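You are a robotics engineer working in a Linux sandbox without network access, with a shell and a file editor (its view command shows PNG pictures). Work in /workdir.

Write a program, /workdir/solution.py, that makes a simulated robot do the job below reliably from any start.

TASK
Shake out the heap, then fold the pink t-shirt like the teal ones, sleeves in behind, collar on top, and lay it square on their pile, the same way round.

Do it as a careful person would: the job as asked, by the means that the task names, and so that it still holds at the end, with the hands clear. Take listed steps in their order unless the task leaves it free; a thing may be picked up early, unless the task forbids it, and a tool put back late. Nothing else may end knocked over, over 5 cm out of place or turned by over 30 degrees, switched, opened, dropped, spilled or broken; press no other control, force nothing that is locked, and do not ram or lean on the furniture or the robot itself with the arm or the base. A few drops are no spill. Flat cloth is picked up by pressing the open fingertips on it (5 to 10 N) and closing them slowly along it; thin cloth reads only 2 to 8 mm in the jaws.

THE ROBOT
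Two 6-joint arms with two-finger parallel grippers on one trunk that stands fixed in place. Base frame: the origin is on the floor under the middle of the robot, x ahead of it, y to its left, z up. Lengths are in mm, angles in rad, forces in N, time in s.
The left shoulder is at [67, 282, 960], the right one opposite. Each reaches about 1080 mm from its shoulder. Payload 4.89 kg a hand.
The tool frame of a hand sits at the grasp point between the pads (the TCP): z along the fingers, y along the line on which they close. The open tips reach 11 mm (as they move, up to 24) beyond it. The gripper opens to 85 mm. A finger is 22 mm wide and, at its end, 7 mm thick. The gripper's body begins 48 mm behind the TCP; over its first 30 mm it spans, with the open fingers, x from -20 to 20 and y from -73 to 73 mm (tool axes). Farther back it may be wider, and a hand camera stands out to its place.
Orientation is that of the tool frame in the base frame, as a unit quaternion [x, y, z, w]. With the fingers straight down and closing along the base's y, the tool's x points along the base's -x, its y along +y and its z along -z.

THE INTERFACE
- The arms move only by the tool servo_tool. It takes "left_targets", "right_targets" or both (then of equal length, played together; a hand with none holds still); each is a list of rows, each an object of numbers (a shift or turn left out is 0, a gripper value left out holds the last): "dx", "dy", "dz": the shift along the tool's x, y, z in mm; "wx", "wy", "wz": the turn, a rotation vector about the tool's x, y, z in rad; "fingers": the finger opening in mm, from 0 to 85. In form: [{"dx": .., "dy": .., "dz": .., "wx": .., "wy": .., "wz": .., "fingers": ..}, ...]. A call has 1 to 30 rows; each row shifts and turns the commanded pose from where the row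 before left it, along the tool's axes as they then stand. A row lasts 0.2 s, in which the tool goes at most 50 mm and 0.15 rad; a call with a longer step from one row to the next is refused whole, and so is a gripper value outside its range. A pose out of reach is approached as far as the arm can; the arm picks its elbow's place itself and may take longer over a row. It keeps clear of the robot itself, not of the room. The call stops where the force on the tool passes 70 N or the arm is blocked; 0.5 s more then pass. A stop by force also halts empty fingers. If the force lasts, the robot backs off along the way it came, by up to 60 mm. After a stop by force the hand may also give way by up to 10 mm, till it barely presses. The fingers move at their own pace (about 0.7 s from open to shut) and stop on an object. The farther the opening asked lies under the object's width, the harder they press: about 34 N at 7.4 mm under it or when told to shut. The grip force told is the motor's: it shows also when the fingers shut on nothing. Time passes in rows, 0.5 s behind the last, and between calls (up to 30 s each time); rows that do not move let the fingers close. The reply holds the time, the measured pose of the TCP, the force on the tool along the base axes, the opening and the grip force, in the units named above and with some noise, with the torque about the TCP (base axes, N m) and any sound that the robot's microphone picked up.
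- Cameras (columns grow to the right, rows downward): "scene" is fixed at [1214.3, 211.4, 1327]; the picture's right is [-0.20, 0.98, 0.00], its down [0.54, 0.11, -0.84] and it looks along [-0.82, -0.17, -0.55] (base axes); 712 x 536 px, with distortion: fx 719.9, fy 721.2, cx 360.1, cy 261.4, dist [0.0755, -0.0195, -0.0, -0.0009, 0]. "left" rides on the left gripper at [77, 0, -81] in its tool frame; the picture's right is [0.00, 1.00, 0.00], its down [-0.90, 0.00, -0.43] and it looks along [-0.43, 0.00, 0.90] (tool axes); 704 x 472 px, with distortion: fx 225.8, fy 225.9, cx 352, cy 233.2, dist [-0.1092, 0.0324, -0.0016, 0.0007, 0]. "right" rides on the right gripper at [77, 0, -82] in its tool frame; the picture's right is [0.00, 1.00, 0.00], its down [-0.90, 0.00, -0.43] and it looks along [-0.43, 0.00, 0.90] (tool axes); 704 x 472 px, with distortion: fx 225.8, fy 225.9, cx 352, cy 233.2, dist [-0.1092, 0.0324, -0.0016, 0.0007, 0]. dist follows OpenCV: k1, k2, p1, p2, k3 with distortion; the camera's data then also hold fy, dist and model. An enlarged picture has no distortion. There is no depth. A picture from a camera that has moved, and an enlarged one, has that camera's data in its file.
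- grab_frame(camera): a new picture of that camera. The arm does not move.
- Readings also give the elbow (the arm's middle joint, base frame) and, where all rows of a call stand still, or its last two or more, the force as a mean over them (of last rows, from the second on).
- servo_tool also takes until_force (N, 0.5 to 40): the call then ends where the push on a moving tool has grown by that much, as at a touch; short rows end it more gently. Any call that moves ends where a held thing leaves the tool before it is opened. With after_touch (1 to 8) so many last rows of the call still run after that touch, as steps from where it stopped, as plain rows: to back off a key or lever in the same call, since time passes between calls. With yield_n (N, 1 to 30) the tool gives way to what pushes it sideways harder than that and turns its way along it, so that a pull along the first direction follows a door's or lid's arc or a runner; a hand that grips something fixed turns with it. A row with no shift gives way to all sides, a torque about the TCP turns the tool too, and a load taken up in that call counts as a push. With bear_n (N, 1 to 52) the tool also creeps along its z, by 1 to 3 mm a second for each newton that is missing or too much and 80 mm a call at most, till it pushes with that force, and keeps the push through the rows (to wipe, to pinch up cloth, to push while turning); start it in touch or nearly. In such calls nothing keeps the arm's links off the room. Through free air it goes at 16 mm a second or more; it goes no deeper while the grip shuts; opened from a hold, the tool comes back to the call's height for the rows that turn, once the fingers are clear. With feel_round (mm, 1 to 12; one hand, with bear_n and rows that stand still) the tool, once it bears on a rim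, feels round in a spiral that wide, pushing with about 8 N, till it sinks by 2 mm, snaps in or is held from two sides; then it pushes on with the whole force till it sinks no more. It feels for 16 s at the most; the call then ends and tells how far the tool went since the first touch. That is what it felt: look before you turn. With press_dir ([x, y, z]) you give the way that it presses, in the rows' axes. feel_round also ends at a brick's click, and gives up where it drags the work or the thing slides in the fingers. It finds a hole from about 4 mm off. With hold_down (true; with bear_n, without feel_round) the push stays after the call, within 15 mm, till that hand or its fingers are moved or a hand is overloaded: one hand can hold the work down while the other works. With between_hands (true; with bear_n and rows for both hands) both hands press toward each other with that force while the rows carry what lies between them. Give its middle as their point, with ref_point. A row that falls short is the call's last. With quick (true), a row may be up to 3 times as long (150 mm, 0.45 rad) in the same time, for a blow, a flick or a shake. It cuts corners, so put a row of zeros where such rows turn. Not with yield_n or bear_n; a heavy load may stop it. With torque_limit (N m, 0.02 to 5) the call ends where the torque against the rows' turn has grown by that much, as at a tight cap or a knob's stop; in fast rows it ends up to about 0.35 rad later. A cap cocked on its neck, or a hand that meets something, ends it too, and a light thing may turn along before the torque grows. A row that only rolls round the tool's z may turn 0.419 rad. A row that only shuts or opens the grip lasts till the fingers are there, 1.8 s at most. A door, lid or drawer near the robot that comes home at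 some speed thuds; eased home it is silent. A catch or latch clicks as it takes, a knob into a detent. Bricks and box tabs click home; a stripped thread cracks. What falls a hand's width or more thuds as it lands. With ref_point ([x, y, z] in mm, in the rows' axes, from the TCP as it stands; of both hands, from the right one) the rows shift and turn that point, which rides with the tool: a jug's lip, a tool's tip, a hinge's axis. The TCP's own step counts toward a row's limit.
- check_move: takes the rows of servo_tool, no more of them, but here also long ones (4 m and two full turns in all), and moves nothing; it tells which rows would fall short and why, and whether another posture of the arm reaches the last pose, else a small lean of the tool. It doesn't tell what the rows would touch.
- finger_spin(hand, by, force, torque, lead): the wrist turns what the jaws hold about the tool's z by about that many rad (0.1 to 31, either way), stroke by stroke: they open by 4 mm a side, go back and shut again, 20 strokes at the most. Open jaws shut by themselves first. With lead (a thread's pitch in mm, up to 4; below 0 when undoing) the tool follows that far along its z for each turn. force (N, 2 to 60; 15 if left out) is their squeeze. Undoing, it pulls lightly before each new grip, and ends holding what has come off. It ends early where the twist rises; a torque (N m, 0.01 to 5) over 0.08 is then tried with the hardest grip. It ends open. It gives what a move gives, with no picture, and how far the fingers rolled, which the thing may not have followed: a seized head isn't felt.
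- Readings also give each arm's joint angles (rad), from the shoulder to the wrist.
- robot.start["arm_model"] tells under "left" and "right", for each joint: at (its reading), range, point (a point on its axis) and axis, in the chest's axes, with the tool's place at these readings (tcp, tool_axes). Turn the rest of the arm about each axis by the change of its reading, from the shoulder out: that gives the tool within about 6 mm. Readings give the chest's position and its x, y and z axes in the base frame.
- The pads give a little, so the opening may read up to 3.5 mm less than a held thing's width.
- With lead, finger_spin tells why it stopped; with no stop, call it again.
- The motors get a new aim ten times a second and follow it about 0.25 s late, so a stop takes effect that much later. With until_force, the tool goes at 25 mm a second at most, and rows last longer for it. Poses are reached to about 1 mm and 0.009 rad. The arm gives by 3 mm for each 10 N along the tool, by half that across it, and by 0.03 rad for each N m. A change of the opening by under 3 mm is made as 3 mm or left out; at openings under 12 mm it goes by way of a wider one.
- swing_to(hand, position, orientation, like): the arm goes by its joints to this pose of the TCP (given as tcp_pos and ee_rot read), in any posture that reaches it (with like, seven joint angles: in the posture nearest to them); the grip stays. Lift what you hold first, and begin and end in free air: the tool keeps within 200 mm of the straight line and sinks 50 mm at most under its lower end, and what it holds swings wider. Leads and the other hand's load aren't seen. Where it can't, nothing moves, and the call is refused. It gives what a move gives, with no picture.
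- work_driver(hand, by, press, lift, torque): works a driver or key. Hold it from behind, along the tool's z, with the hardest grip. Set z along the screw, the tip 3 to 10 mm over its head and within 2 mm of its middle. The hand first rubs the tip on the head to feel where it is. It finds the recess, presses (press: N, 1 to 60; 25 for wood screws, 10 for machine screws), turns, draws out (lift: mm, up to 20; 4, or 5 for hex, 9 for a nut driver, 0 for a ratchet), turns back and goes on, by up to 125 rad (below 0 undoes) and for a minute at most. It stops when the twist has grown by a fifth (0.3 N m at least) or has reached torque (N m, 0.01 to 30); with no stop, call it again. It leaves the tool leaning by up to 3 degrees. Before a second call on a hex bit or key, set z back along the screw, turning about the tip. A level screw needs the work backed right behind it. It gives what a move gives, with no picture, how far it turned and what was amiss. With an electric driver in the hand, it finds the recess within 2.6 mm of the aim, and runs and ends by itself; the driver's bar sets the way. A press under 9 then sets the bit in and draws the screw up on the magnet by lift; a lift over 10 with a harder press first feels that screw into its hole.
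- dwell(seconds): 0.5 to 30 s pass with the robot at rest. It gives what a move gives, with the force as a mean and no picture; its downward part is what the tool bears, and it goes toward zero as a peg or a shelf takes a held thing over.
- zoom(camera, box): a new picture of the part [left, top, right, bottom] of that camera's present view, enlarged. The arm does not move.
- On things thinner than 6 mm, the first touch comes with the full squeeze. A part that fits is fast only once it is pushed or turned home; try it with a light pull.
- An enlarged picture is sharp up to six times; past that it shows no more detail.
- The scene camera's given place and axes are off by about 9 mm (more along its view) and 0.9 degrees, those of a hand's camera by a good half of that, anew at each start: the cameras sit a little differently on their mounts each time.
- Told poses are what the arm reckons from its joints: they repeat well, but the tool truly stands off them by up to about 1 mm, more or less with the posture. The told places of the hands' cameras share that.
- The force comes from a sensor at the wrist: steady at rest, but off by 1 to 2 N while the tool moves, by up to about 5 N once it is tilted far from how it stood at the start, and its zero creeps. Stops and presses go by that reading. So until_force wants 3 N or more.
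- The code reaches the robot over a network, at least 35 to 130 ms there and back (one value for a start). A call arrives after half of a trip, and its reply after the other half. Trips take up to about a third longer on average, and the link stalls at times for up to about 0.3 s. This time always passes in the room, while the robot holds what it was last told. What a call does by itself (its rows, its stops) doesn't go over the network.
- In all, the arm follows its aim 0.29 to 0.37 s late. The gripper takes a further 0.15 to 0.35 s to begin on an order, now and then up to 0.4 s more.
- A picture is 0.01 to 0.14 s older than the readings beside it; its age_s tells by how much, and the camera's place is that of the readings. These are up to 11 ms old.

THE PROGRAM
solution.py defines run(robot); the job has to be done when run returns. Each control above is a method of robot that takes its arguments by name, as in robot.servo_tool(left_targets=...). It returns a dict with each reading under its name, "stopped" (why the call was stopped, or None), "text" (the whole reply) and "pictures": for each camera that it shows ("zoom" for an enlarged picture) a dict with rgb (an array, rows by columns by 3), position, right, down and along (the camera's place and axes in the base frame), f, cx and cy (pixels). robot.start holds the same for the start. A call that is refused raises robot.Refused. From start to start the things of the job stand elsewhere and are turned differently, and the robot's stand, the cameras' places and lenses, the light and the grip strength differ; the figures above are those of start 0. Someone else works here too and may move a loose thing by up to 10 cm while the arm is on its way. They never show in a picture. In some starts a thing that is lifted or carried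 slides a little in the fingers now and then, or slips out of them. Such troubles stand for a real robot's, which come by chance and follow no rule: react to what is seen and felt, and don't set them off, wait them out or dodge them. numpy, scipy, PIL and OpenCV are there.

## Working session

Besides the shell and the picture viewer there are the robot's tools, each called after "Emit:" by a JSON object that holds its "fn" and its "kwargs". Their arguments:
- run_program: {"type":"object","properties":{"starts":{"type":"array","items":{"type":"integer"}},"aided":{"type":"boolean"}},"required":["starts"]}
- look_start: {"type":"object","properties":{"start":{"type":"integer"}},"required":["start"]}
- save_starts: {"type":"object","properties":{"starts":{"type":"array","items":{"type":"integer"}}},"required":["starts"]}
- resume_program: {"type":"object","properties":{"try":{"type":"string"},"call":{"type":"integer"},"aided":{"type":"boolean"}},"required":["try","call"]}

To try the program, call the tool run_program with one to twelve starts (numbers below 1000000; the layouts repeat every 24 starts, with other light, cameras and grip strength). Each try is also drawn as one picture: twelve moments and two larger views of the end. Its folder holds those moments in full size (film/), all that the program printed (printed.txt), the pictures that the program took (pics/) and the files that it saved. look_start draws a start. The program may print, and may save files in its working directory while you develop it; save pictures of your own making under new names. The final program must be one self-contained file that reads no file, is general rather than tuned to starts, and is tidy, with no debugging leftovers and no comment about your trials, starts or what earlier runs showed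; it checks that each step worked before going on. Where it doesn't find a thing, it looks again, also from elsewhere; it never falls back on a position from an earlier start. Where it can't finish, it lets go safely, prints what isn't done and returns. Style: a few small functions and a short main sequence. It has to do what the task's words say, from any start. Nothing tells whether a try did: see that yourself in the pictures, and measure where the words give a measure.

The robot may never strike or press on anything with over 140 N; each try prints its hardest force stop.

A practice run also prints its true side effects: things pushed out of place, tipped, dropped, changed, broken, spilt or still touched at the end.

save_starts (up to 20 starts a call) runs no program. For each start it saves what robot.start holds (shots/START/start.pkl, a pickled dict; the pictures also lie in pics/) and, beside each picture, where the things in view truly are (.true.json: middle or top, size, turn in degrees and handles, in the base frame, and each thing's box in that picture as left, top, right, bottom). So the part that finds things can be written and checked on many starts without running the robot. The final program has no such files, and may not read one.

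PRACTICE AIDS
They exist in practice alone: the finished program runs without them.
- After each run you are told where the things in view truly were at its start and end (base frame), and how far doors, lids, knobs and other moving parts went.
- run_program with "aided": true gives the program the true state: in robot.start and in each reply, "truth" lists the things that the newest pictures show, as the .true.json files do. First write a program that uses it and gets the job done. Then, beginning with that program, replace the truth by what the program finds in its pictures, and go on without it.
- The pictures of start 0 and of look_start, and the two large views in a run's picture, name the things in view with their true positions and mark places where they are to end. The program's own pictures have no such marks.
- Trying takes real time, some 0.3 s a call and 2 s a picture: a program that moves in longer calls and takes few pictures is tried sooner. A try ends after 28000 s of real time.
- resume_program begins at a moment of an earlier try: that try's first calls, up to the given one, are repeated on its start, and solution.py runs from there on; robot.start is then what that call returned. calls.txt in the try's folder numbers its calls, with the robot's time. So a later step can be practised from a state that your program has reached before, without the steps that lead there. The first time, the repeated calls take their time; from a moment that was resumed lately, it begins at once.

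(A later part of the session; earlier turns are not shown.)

View /tmp/m.png

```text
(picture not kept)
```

```bash
cd /workdir; cat src/d_job.py
```

```text
# ---------------------------------------------------------------- the work place

class Job:
    """What is known of the table, the pile and the shirt, and the moves by which it is found out."""

    def __init__(self, robot):
        self.robot, self.rig = robot, Rig(robot)
        self.table = min(pose[2] for pose in self.rig.pose.values()) - 300      # until it is seen and felt
        self.rim = None                     # corners of the table top
        self.pile = self.pile_half = self.pile_top = None
        self.shirt = None                   # where it was last seen or put
        self.eye = self.scene = None        # the hand that looked last, and what the fixed camera showed then
        self.alarmed = False
        self.camera_shift = {}

    def on_table(self, points):
        """How far points lie inside the table's rim."""
        inward = across(unit(np.roll(self.rim, -1, 0) - self.rim))
        return (points @ inward.T - (self.rim * inward).sum(-1)).min(-1)

    def off_board(self, points):
        return (np.abs(self.pile.of(points)) - self.pile_half).max(-1) - BOARD

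    def clear(self, points):
        return np.minimum(self.on_table(points), self.off_board(points))

    def reach(self, points):
        """How far points lie from the nearer arm's base."""
        return np.min([arm.distance(points) for arm in self.rig.arm.values()], axis=0)

    def floor(self, points):
        return np.where(self.off_board(points) < 0, self.pile_top, self.table)

    def aside(self, hand, poses, place):
        """A pose for the other hand that keeps it away from this one's poses and from the work at a place."""
        busy = np.vstack(self.rig.arm[hand].links(np.array(poses))[1])
        work = np.array([[*place, self.table + 100, 290]])
        arm = self.rig.arm[OTHER[hand]]
        rests = [arm.base[:2] + 430 * heading(-arm.inward * outward) for outward in (-0.3, 0, 0.3, 0.6, 0.9)]
        options = np.array([self.rig.pose[OTHER[hand]]] + [arm.upright(rest, self.table + 320) for rest in rests])
        spheres = arm.links(options)[1]
        return options[np.argmax(4 * np.minimum(gap(spheres, busy), 50) + np.minimum(gap(spheres[:, 11:], work), 50))]

    def travel(self, goals, fingers):
        for margin in (10, 40):
            steps = route(self.rig.arm, self.rig.pose, goals, margin)
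            ways = {hand: [] for hand in HANDS}
            for a, b in zip(steps, steps[1:]):
                rows = max(max(norm(b[hand][:3] - a[hand][:3]) / 115, norm(b[hand][3:] - a[hand][3:]) / 0.4)
                           for hand in HANDS)
                for hand in HANDS:
                    ways[hand].extend(self.rig.arm[hand].swing(a[hand], b[hand], 2 + int(rows)))
            if self.rig.dash({hand: way[1:] for hand, way in ways.items()}, fingers=fingers):
                return
        raise Trouble("a hand did not get to its place")

    def send(self, hand, pose, place, fingers=70):
        self.travel({hand: pose, OTHER[hand]: self.aside(hand, [pose], place)}, fingers)

    def picture(self, hand, wide=False):
        if wide:
            picture = self.robot.grab_frame(camera=hand)["pictures"][hand]
        else:
            picture = self.robot.zoom(camera=hand, box=VIEW)["pictures"]["zoom"]
        shift = tool_axes(self.rig.pose[hand])[:, :2] @ self.camera_shift.get(hand, np.zeros(2))
        return {**picture, "position": picture["position"] - shift}

    def search(self, pictures):
        """The rough level and places of the shirt and the pile; the hands look round until both are found."""
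        for swing in (0.0, 0.6, -0.6):
            angles = {hand: swing + 0.2 * self.rig.arm[hand].inward for hand in HANDS}
            self.travel({hand: np.r_[self.rig.arm[hand].base[:2] + 450 * heading(angle), self.table + 480, angle, 0, 0]
                         for hand, angle in angles.items()}, 85)
            pictures = pictures + [self.picture(hand, wide=True) for hand in HANDS]
            if found := sighting(pictures):
                return found
        raise Trouble("the shirt and the pile were not both found")

    def calibrate(self, hand, place, colour):
        """Finds how a hand's camera sits: seen from one spot, a thing must not move as the hand turns."""
        arm, middles, turns = self.rig.arm[hand], [], []
        for _ in range(6):
            outward = place - arm.base[:2]
            spot = arm.base[:2] + unit(outward) * np.clip(norm(outward), 430, 660)
            yaw = bearing(outward) + (-1.3 if middles else 1.3)
            self.send(hand, np.r_[spot + CAMERA[0] * heading(yaw), self.table + 435, yaw, 0, 0], place)
            view = TopView(self.picture(hand), place, self.table + 20)
            patch = Patch(view, colour, norm(view.places - place) < 280)
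            if not patch.whole:
                place, middles, turns = patch.middle, [], []
                continue
            middles.append(patch.middle)
            turns.append(tool_axes(self.rig.pose[hand])[:2, :2])
            if len(middles) == 2:
                self.camera_shift[hand] = np.linalg.solve(turns[0] - turns[1], middles[0] - middles[1])
                return view, np.mean(middles, axis=0)
        raise Trouble(f"the {hand} camera gets no whole view")

    def feel(self, hand, place, start):
        """The height of what lies at a place, felt from a given height downward."""
        pose = self.rig.arm[hand].upright(place, self.table + HOVER + 20)
        self.send(hand, pose, place, fingers=0)
        self.rig.go({hand: [np.r_[pose[:2], start, pose[3:]]]})
        free = self.rig.push(hand)
        if self.rig.go({hand: [moved(self.rig.pose[hand], up=-200)]}, step=10, until_force=4):
            raise Trouble("nothing was felt under the hand")
        for _ in range(4):                  # a soft thing has given way
            if self.rig.push(hand) - free > 2.3:
                self.rig.go({hand: [moved(self.rig.pose[hand], up=4)]})
        height = self.rig.pose[hand][2]
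        self.rig.dash({hand: [pose]})
        return height

    def viewpoint(self, place):
        """The hand and the pose that give the steepest view of a place."""
        def options():
            for hand, tilt in itertools.product(self.camera_shift, (0, 0.12, 0.24, 0.36, 0.48, -0.12, -0.24)):
                arm = self.rig.arm[hand]
                yaw = bearing(place - arm.base[:2])
                pose = np.r_[0, 0, 0, yaw, tilt * heading(yaw)]
                camera = np.r_[place - 520 * np.sin(tilt + 0.14) * heading(yaw), self.table + 520 * np.cos(tilt)]
                pose[:3] = camera - tool_axes(pose) @ (CAMERA - TIP * UP)
                away = norm(pose[:2] - self.rig.pose[hand][:2])
                yield shortfall(arm.links(pose)[0]) + 3 * abs(tilt) + away / 1500, hand, pose
        return min(options(), key=lambda option: option[0])[1:]

    def look(self, place, colour, height):
        """The whole of the pink or teal thing that is expected at a place, its outline taken at a given height."""
        for _ in range(3):
            self.eye, pose = self.viewpoint(place)
            self.send(self.eye, pose, place)
            view = TopView(self.picture(self.eye), place, height)
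            if self.rim is not None:
                view.confine(self.on_table(view.places))
            try:
                patch = Patch(view, colour)
            except Trouble:
                place = self.search([])[1 + (colour == "teal")]
                continue
            if patch.whole and np.abs(patch.outline - place).max() < 350:
                return patch
            place = patch.middle
        raise Trouble(f"no whole view of the {colour} cloth")

    def look_at_shirt(self, thickness=2.0):
        patch = self.look(self.shirt, "pink", self.table + thickness)
        self.shirt, self.scene = midway(patch.outline), self.glance()
        return patch

    def glance(self):
        return TopView(self.robot.grab_frame(camera="scene")["pictures"]["scene"], midway(self.rim), self.table, 600, 3)

    def disturbed(self):
        """Tells whether the fixed camera shows the shirt elsewhere than at the last look, but never twice in a row."""
        before, now = self.scene, self.glance()
        changed = before.masks["wood"] & now.masks["pink"] | before.masks["pink"] & now.masks["wood"]
        bright = np.minimum(before.hsv[..., 2], now.hsv[..., 2]) > 120          # the arms mirror both colours dimly
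        area = now.shrunk(changed & bright & (self.on_table(now.places) > 0), 6).sum() * now.cell ** 2
        self.alarmed = area > 900 and not self.alarmed
        return self.alarmed

    def look_at_pile(self, place):
        self.pile, self.pile_half = self.look(place, "teal", self.pile_top - 14).folded_box()

    def table_in_view(self):
        """Points on the outline of the table top round the hand that looked last."""
        picture = self.picture(self.eye, wide=True)
        view = TopView(picture, picture["position"][:2], self.table, half=600, cell=3)
        near = norm(view.places - picture["position"][:2]) < 590
        return view.outline(view.blob(np.any(list(view.masks.values()), axis=0) & near, 15))

    def explore(self):
        level, self.shirt, pile = self.search(list(self.robot.start["pictures"].values()))
        self.table = level - 20
        hand = min(HANDS, key=lambda hand: self.rig.arm[hand].distance(pile))
        view, pile = self.calibrate(hand, pile, "teal")
        self.pile_top = self.feel(hand, pile, self.table + HOVER)
        bare = view.places[view.shrunk(view.masks["wood"], 35) & (norm(view.places - pile) > 220)]
        spot = bare[np.argmin(np.abs(self.rig.arm[hand].distance(bare) - 580) + norm(bare - pile))]
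        self.table = self.feel(hand, spot, self.pile_top)
        self.look_at_pile(pile)
        outline = self.table_in_view()
        if self.rig.arm[OTHER[hand]].distance(self.shirt) < 850:
            self.shirt = self.calibrate(OTHER[hand], self.shirt, "pink")[1]
        self.shirt = self.look(self.shirt, "pink", self.table).middle
        self.rim = cv2.convexHull(np.float32(np.vstack([outline, self.table_in_view()])))[:, 0].astype(float)

    def let_go(self):
        """Puts down what is held, opens the hands and lifts them clear."""
        poses = self.rig.pose
        lowered = {hand: [moved(pose, up=min(self.floor(pose[:2]) + 30 - pose[2], 0))] for hand, pose in poses.items()
                   if self.rim is not None and 0 < self.rig.reading[hand + "_gripper_width"] - HOLDING < 15}
        if lowered:
            self.rig.go(lowered)
        self.rig.go({hand: [poses[hand]] for hand in HANDS}, fingers=40)
        self.rig.go({hand: [moved(pose, up=max(self.table + HOVER + 50 - pose[2], 0))] for hand, pose in poses.items()})


# ---------------------------------------------------------------- pinching and carrying

class Track:
    """The way of a point of the cloth: its places, its heights over the table and the bearings from the edge inward.

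    One finger stays on the point while the other sweeps in from beyond the edge, or, crosswise, the fingers close
    on it from both sides, along the edge.
    """

    def __init__(self, places, heights, bearings, crosswise=False):
        self.places, self.heights, self.crosswise = np.asarray(places), heights, crosswise
        self.bearings = np.unwrap(np.broadcast_to(bearings, len(places)))


def arch(start, end, drop):
    """The track that lays a point of the cloth over onto another."""
    shares, rises = np.array([0, 0.15, 0.4, 0.6, 0.88, 1]), np.array([0, 0.23, 0.4, 0.4, 0.21, 0])
    heights = drop * shares + norm(end - start) * rises
    return Track(start + np.outer(shares, end - start), heights, bearing(end - start))


class Move:
    """Cloth pinched up by one hand or two and carried along their tracks."""

    def __init__(self, job, tracks, opening=44, thickness=0.0, twists=(0, 0.35, -0.35)):
        self.job, self.rig, self.tracks, self.opening, self.thickness = job, job.rig, tracks, opening, thickness
        self.cost, self.ways = np.inf, {}
        for hands in itertools.permutations(HANDS, len(tracks)):
            cost, ways = postures([list(self.offers(hand, track, twists)) for hand, track in zip(hands, tracks)])
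            if cost < self.cost:
                self.cost, self.ways = cost, dict(zip(hands, ways))

    def offers(self, hand, track, twists):
        arm = self.rig.arm[hand]
        quarter, sweep = (0, 0) if track.crosswise else (np.pi / 2, self.opening / 2)
        for twist in twists:
            inward = track.bearings + twist * np.linspace(1, 0, len(track.places))
            stops = np.c_[track.places, self.job.table + track.heights, inward + quarter]
            landing = stops[0] - np.r_[sweep * heading(inward[0]), 0, 0]
            stops = np.vstack([landing, landing, stops, stops[-1]])
            stops[[0, -1], 2] = self.job.table + HOVER
            roll = np.mean(stops[:, 3] - arm.azimuth(stops))
            for turn in np.pi * np.arange(-4, 5):
                if abs(roll + turn) < 2.95:
                    yield Way(arm, stops + [0, 0, 0, turn], self.job.floor, 6 * twist ** 2)

    def possible(self):
        """Tells whether the arms can go their ways and the open fingertips come down beside the board."""
        tips = np.array([way[1, :2] + side * self.opening / 2 * tool_axes(way[1])[:2, 1]
                         for way in self.ways.values() for side in SIDES])
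        return self.cost < OUT_OF_REACH and self.job.off_board(tips).min() > -5 and self.job.on_table(tips).min() > -20

    def pinch(self):
        if not self.possible():
            raise OutOfReach("the cloth cannot be taken where it lies")
        goals = {hand: way[0] for hand, way in self.ways.items()}
        if len(goals) == 1:
            (hand, way), = self.ways.items()
            goals[OTHER[hand]] = self.job.aside(hand, way, self.job.shirt)
        self.job.travel(goals, self.opening)
        if self.job.disturbed():
            raise Trouble("the shirt was moved")
        empty = list(self.ways)
        for attempt in range(3):
            self.close(empty, attempt)
            empty = [hand for hand in self.ways if not self.rig.holds(hand)]
            if not empty:
                return
        self.release()
        raise Trouble("the fingers did not catch the cloth")

    def close(self, hands, attempt):
        """Presses the open fingertips on the cloth and shuts them along it, further in at each attempt."""
        rig, landing, shut = self.rig, {}, {}
        shorter = TIP + 32.4 - np.sqrt(57.15 ** 2 - (self.opening / 2 - 5.3) ** 2)      # open fingers stand back
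        for (hand, way), track in zip(self.ways.items(), self.tracks):
            inward = heading(track.bearings[0])
            further, tilt = 6 * attempt * inward, self.thickness / self.opening * inward
            up = self.thickness / 4 + 4 * norm(way[1, 4:]) - 1.3 - attempt
            shut[hand] = moved(way[2], further, up, tilt)
            landing[hand] = moved(way[1], further, up, tilt)
            landing[hand][:3] += shorter * tool_axes(landing[hand])[:, 2]
        if attempt:
            rig.go({hand: [moved(rig.pose[hand], up=12), moved(landing[hand], up=35)] for hand in hands},
                   fingers=self.opening)
        if not rig.go({hand: [moved(landing[hand], up=20)] * 2 for hand in hands}):
            raise Trouble("a hand did not get down to the cloth")
        free = {hand: rig.push(hand) for hand in hands}
        for hand in hands:
            rig.pose[hand][:3] = rig.measured(hand)[:3]
        rig.go({hand: [moved(landing[hand], up=6), landing[hand]] for hand in hands})
        missing = {hand: max(8 - (rig.push(hand) - free[hand]), 0) for hand in hands}
        if max(missing.values()) > 3:
            for hand in hands:
                landing[hand][2] -= 0.35 * missing[hand]
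                shut[hand][2] -= 0.35 * missing[hand]
            rig.go({hand: [landing[hand]] for hand in hands})
        rig.go({hand: [(landing[hand] + shut[hand]) / 2, shut[hand], shut[hand]] for hand in hands}, fingers=0)
        rig.go({hand: [rig.pose[hand]] for hand in hands}, fingers=0)

    def carry(self, first=1, last=None, step=38.0):
        """Follows some rows of the tracks. If a hand loses the cloth on the way, takes it back the way it came."""
        paths = self.rig.paths({hand: way[2:-1][first:last] for hand, way in self.ways.items()}, step, 0.14 if step < 50 else 0.3)
        paths = {hand: np.vstack([self.rig.pose[hand], path]) for hand, path in paths.items()}
        row = 0
        for _ in range(3):
            arrived = (self.rig.dash if step > 50 else self.rig.go)({hand: path[row + 1:] for hand, path in paths.items()})
            distances = sum(norm(path[:-1, :3] - self.rig.pose[hand][:3]) for hand, path in paths.items())
            row = distances.argmin()
            nearly_down = last is None and row > 0.75 * len(distances)
            if not (nearly_down or all(self.rig.holds(hand) for hand in paths)):
                break
            if arrived:
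                return
        self.rig.go({hand: np.vstack([paths[hand][row::-1], way[first + 1:2:-1], moved(way[2], up=12)])
                     for hand, way in self.ways.items()})
        self.release()
        raise Trouble("the cloth could not be carried all the way")

    def stretch(self, row, slack):
        """Pulls the hands apart toward a row of the tracks until the cloth is taut, and keeps nearly that span."""
        poses, ways = self.rig.pose, {hand: way[2 + row:] for hand, way in self.ways.items()}
        self.rig.go({hand: way[:1] for hand, way in ways.items()}, step=10, until_force=3)
        apart = ways["left"][0, :2] - ways["right"][0, :2]
        middle = (ways["left"][:, :2] + ways["right"][:, :2]) / 2
        half = (norm(poses["left"][:2] - poses["right"][:2]) - slack) / 2 * unit(apart)
        ways["left"][:, :2], ways["right"][:, :2] = middle + half, middle - half

    def shake(self, row):
        """Swings the hands to and fro between a row of the tracks and the next."""
        self.rig.dash({hand: way[2 + row + np.array([0, 1, 0, 1, 1])] for hand, way in self.ways.items()})

    def release(self):
        poses = {hand: self.rig.pose[hand] for hand in self.ways}
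        self.rig.go({hand: [pose] for hand, pose in poses.items()}, fingers=26)
        self.rig.dash({hand: [moved(pose, up=35), moved(pose, up=max(self.job.table + HOVER - pose[2], 50))]
                       for hand, pose in poses.items()}, fingers=26)

    def do(self, step=38.0):
        self.pinch()
        self.carry(step=step)
        self.release()
```

```bash
cd /workdir; cat runs/017_start1040/log.txt | cut -c1-200 | head -90; python3 dev/looks.py 017 -t strip -r 1.6 -H 260 -c 8
```

```text
variant cuff=400
1 t 1.6 dt2 rows 4 l:[500.4, 330.9, 1200.4] F[0.0, -0.6, -0.8] w85.1 g0.0 r:[500.9, -330.0, 1199.5] F[0.0, 0.1, 0.2] w85.1 g0.0 
2 grab_frame {'camera': 'left'}
3 grab_frame {'camera': 'right'}
search (760, array([661.27857589, 432.00749532]), array([337.31180401, 659.9532294 ]))
4 t 5.3 dt4 rows 6 l:[351.4, 771.8, 1198.5] F[0.6, -0.3, -0.7] w70.4 g0.0 r:[500.7, -330.2, 1200.2] F[0.1, -0.2, 0.2] w70.4 g0.0 
5 zoom {'camera': 'left', 'box': [150, 0, 550, 290]}
6 t 7.7 dt3 rows 7 l:[450.2, 659.2, 1198.7] F[-0.2, 0.3, -0.5] w70.4 g0.0 r:[500.9, -330.0, 1199.7] F[-0.2, 0.3, 0.3] w70.4 g0.0 
7 zoom {'camera': 'left', 'box': [150, 0, 550, 290]}
shift left [-2.4  4.4]
8 t 9.6 dt2 rows 5 l:[322.3, 660.6, 914.6] F[0.3, -0.5, -0.8] w0.0 g25.1 r:[500.9, -330.3, 1199.6] F[-0.3, 0.2, 0.2] w0.0 g27.0 
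9 t 10.4 dt1 rows 1 l:[322.0, 660.2, 893.9] F[0.1, 0.1, -0.6] w0.0 g24.5 
10 t 14.7 dt7 rows 21 l:[322.2, 660.9, 812.9] F[-0.1, 0.0, -1.2] w0.0 g25.4 stopped in row 10 (left hand): the force on the tool changed by as much as was asked; the commanded pose now lies on the row
11 t 15.5 dt2 rows 1 l:[322.2, 659.9, 914.3] F[-0.2, -0.2, -1.4] w0.0 g25.3 
felt 788.4
12 t 17.6 dt4 rows 2 l:[486.3, 811.8, 915.9] F[0.6, -0.1, -0.5] w0.0 g25.4 r:[500.9, -330.1, 1199.6] F[0.2, 0.1, 0.5] w0.0 g25.9 
13 t 19.7 dt3 rows 3 l:[486.5, 811.7, 813.7] F[0.0, 0.1, -0.8] w0.0 g24.9 
14 t 22.7 dt4 rows 21 l:[487.3, 811.8, 763.3] F[-0.1, 0.3, 0.3] w0.0 g25.5 stopped in row 7 (left hand): the force on the tool changed by as much as was asked; the commanded pose now lies on the row's
15 t 23.7 dt2 rows 2 l:[486.5, 811.3, 913.9] F[-0.1, 0.8, -1.3] w0.0 g25.0 
felt 738.8
16 t 25.1 dt2 rows 3 l:[324.0, 664.5, 1177.0] F[-0.1, -0.2, -1.4] w70.0 g0.0 r:[501.3, -329.8, 1200.1] F[0.1, 0.7, 0.7] w70.7 g0.0 
17 zoom {'camera': 'left', 'box': [150, 0, 550, 290]}
LOOK pile 17 at 322 660 772 0.000 area 31257 print 543 left
PILE [323.6 654.7] 146.2 [195. 181.]
18 grab_frame {'camera': 'left'}
19 t 26.9 dt2 rows 4 l:[663.1, 430.3, 1178.5] F[-0.4, 0.6, -0.9] w70.0 g0.1 r:[500.1, -330.9, 1200.3] F[-0.4, 0.6, 0.4] w70.7 g0.1 
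20 zoom {'camera': 'left', 'box': [150, 0, 550, 290]}
LOOK start 20 at 664 420 736 0.980 area 26613 print 18 left
21 grab_frame {'camera': 'left'}
RIM [[1051, 638], [1045, 791], [1036, 803], [1012, 830], [988, 854], [961, 878], [946, 890], [934, 899], [913, 914], [904, 920], [874, 938], [558, 1120], [528, 1135], [519, 1138], [516, 1138], [507, 1
LANE [780 348] 146 rel 0
22 t 33.2 dt6 rows 1 l:[672.9, 422.7, 1178.6] F[-0.2, -0.2, -0.6] w70.0 g0.1 r:[500.6, -330.5, 1199.7] F[-0.1, -0.1, -0.3] w70.7 g0.0 
23 zoom {'camera': 'left', 'box': [150, 0, 550, 290]}
LOOK start 23 at 661 421 738 0.980 area 27312 print 0 left
24 grab_frame {'camera': 'scene'}
glance pink 23391 changed 0
STEP shake_out
FIRST [741 290] rel -15
MOVE cost 0.8 [('r', [644, 337], [404, 354], 'lean0.4', 'twist0.00'), ('l', [718, 493], [723, 633], 'lean0.0', 'twist0.00')]
25 t 37.7 dt4 rows 7 l:[716.4, 493.5, 895.4] F[-0.2, -0.3, -0.4] w44.8 g0.0 r:[644.4, 328.1, 892.2] F[-1.9, 0.3, 1.5] w44.8 g0.0 
26 grab_frame {'camera': 'scene'}
glance pink 11025 changed 0
undisturbed
27 t 39.5 dt7 rows 4 l:[717.1, 493.2, 780.8] F[0.0, -0.4, 0.1] w44.8 g0.1 r:[646.4, 328.7, 779.5] F[-0.8, 0.6, 1.7] w44.8 g0.0 
28 t 40.6 dt12 rows 2 l:[718.4, 493.9, 763.6] F[-2.1, -1.1, 8.5] w45.5 g1.5 r:[642.4, 328.5, 763.3] F[-1.8, -1.4, 8.1] w45.2 g1.4 
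29 t 43.2 dt35 rows 3 l:[718.6, 494.3, 766.2] F[-2.8, 1.1, 7.5] w4.9 g9.6 r:[640.1, 329.0, 765.6] F[-4.6, -0.3, 8.1] w6.8 g3.6 
30 t 44.0 dt13 rows 1 l:[718.6, 494.3, 766.2] F[-2.4, 0.5, 7.6] w4.9 g10.1 r:[640.1, 329.0, 765.6] F[-4.0, -0.7, 8.0] w6.8 g3.9 
31 t 47.1 dt44 rows 12 l:[861.7, 426.0, 1082.5] F[0.9, -0.7, -1.4] w4.9 g9.6 r:[583.6, 180.6, 1081.8] F[-0.2, 0.4, -0.4] w4.0 g32.6 
32 t 49.4 dt27 rows 5 l:[885.0, 446.5, 1083.6] F[-1.3, -3.0, -1.2] w4.9 g9.1 r:[562.5, 163.5, 1083.1] F[1.4, 1.9, -0.4] w4.0 g32.5 stopped in row 5 (right hand): the force on the tool changed by as mu
span 432
33 t 51.2 dt28 rows 5 l:[912.2, 410.1, 1073.6] F[0.4, -2.5, -0.9] w4.9 g9.0 r:[597.3, 132.0, 1073.1] F[0.4, 1.7, 0.1] w4.0 g32.9 
34 t 53.9 dt34 rows 10 l:[720.2, 633.7, 787.2] F[-0.3, -1.9, -0.7] w4.9 g9.2 r:[403.3, 355.0, 789.5] F[1.9, 1.9, 0.0] w4.0 g32.8 
35 t 55.2 dt12 rows 1 l:[721.2, 633.6, 787.2] F[1.0, -0.9, -1.0] w25.6 g0.0 r:[403.9, 354.1, 789.5] F[0.1, 0.6, 1.1] w25.9 g0.1 
36 t 56.2 dt8 rows 2 l:[720.8, 633.5, 891.2] F[0.6, -0.4, -0.8] w25.6 g0.1 r:[404.2, 354.3, 894.6] F[0.3, 0.4, 0.5] w25.9 g0.0 
37 t 59.0 dt7 rows 6 l:[634.7, 418.8, 1175.0] F[-0.3, -0.5, -0.2] w70.0 g0.1 r:[468.2, -293.4, 1082.5] F[0.1, 0.3, 0.0] w70.4 g0.1 
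38 zoom {'camera': 'left', 'box': [150, 0, 550, 290]}
LOOK laid 38 at 598 446 738 0.980 area 86463 print 537 left
39 grab_frame {'camera': 'scene'}
glance pink 64332 changed 14031
measure [709 314] 126.2 L 271 W 296 all 475 open 
STEP spread
MOVE cost 2.6 [('r', [592, 253], [684, 244], 'lean0.0', 'twist0.00'), ('l', [791, 417], [840, 477], 'lean0.0', 'twist0.00')]
40 t 62.9 dt3 rows 6 l:[805.5, 400.1, 893.7] F[0.0, 0.0, -1.0] w43.9 g0.1 r:[604.3, 235.7, 893.3] F[-0.2, 0.3, -0.2] w44.5 g0.0 
41 grab_frame {'camera': 'scene'}
glance pink 64179 changed 0
undisturbed
42 t 65.4 dt6 rows 4 l:[806.3, 400.0, 779.3] F[-0.2, 0.2, -0.1] w43.9 g0.1 r:[604.7, 235.9, 780.0] F[-0.3, 0.2, 0.0] w44.5 g0.1 
43 t 66.4 dt6 rows 2 l:[804.8, 400.2, 763.1] F[-1.6, -1.0, 7.2] w44.5 g1.7 r:[605.1, 236.6, 762.7] F[-1.6, -0.9, 6.5] w44.5 g0.1 
44 t 68.3 dt18 rows 3 l:[792.7, 417.3, 765.7] F[0.3, -2.0, 6.6] w2.9 g32.7 r:[593.5, 253.4, 765.4] F[1.0, -1.2, 6.8] w2.0 g32.3 
45 t 69.1 dt10 rows 1 l:[792.7, 417.3, 765.7] F[0.3, -2.1, 6.8] w2.9 g32.5 r:[593.5, 253.4, 765.4] F[1.0, -0.9, 6.6] w2.0 g32.0 
46 t 72.6 dt36 rows 14 l:[515.4, 674.6, 1201.7] F[-0.3, -0.8, -1.4] w2.9 g32.7 r:[379.9, 450.2, 1197.0] F[-1.6, 0.3, 3.0] w1.6 g32.3 
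47 t 74.4 dt13 rows 4 l:[526.9, 690.8, 1202.6] F[-0.9, -1.5, -1.4] w2.9 g32.5 r:[369.4, 436.2, 1199.8] F[-0.2, 2.3, 2.3] w1.6 g33.0 stopped in row 4 (right hand): the force on the tool changed by as m
span 286
48 t 75.5 dt10 rows 20 l:[471.8, 724.9, 1177.7] F[-1.7, -3.1, -0.7] w2.9 g32.7 r:[339.2, 457.5, 1185.0] F[-0.2, 2.0, 1.4] w1.6 g33.0 
49 t 76.3 dt7 rows 18 l:[480.0, 720.2, 1153.7] F[-1.6, -2.8, -0.3] w2.9 g33.0 r:[339.1, 458.2, 1183.6] F[-0.3, 2.3, 1.6] w1.6 g32.7 
50 t 77.2 dt7 rows 18 l:[482.7, 717.8, 1140.9] F[-1.9, -2.6, -0.8] w2.9 g32.7 r:[338.6, 458.8, 1182.8] F[-0.2, 2.1, 1.6] w1.6 g32.9 
51 t 78.0 dt7 rows 21 l:[478.5, 720.8, 1152.8] F[-2.2, -2.4, -1.2] w2.9 g33.3 r:[338.6, 458.7, 1182.9] F[-0.4, 2.4, 1.8] w1.6 g32.6 
52 t 79.7 dt24 rows 1 l:[478.8, 721.0, 1153.2] F[-0.2, 0.1, -1.4] w25.9 g0.2 r:[338.6, 458.0, 1183.6] F[-1.8, 0.2, 2.2] w25.6 g0.1 
53 t 80.6 dt10 rows 2 l:[478.9, 721.1, 1163.5] F[-0.4, 0.2, -0.8] w25.9 g0.0 r:[338.3, 458.0, 1184.5] F[-1.8, 0.1, 2.8] w25.6 g0.0 
TROUBLE in carry : the cloth could not be carried all the way
TROUBLE in spread : the cloth could not be carried all the way
54 t 82.5 dt4 rows 3 l:[604.5, 446.6, 1176.7] F[-0.2, -0.2, -1.2] w70.4 g0.0 r:[338.7, 457.8, 1184.8] F[-1.5, 0.4, 2.9] w70.0 g0.0 
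55 zoom {'camera': 'left', 'box': [150, 0, 550, 290]}
56 t 85.1 dt3 rows 8 l:[489.3, 723.5, 1177.1] F[0.0, -0.3, -1.1] w70.4 g0.0 r:[470.3, -293.6, 1084.4] F[0.4, 0.2, 0.0] w70.0 g0.1 
57 zoom {'camera': 'left', 'box': [150, 0, 550, 290]}
LOOK flat 57 at 490 725 738 0.980 area 30098 print 0 left
58 grab_frame {'camera': 'scene'}
glance pink 13077 changed 60507
measure [511 647] 117.2 L 208 W 103 all 208  
STEP shake_out
```

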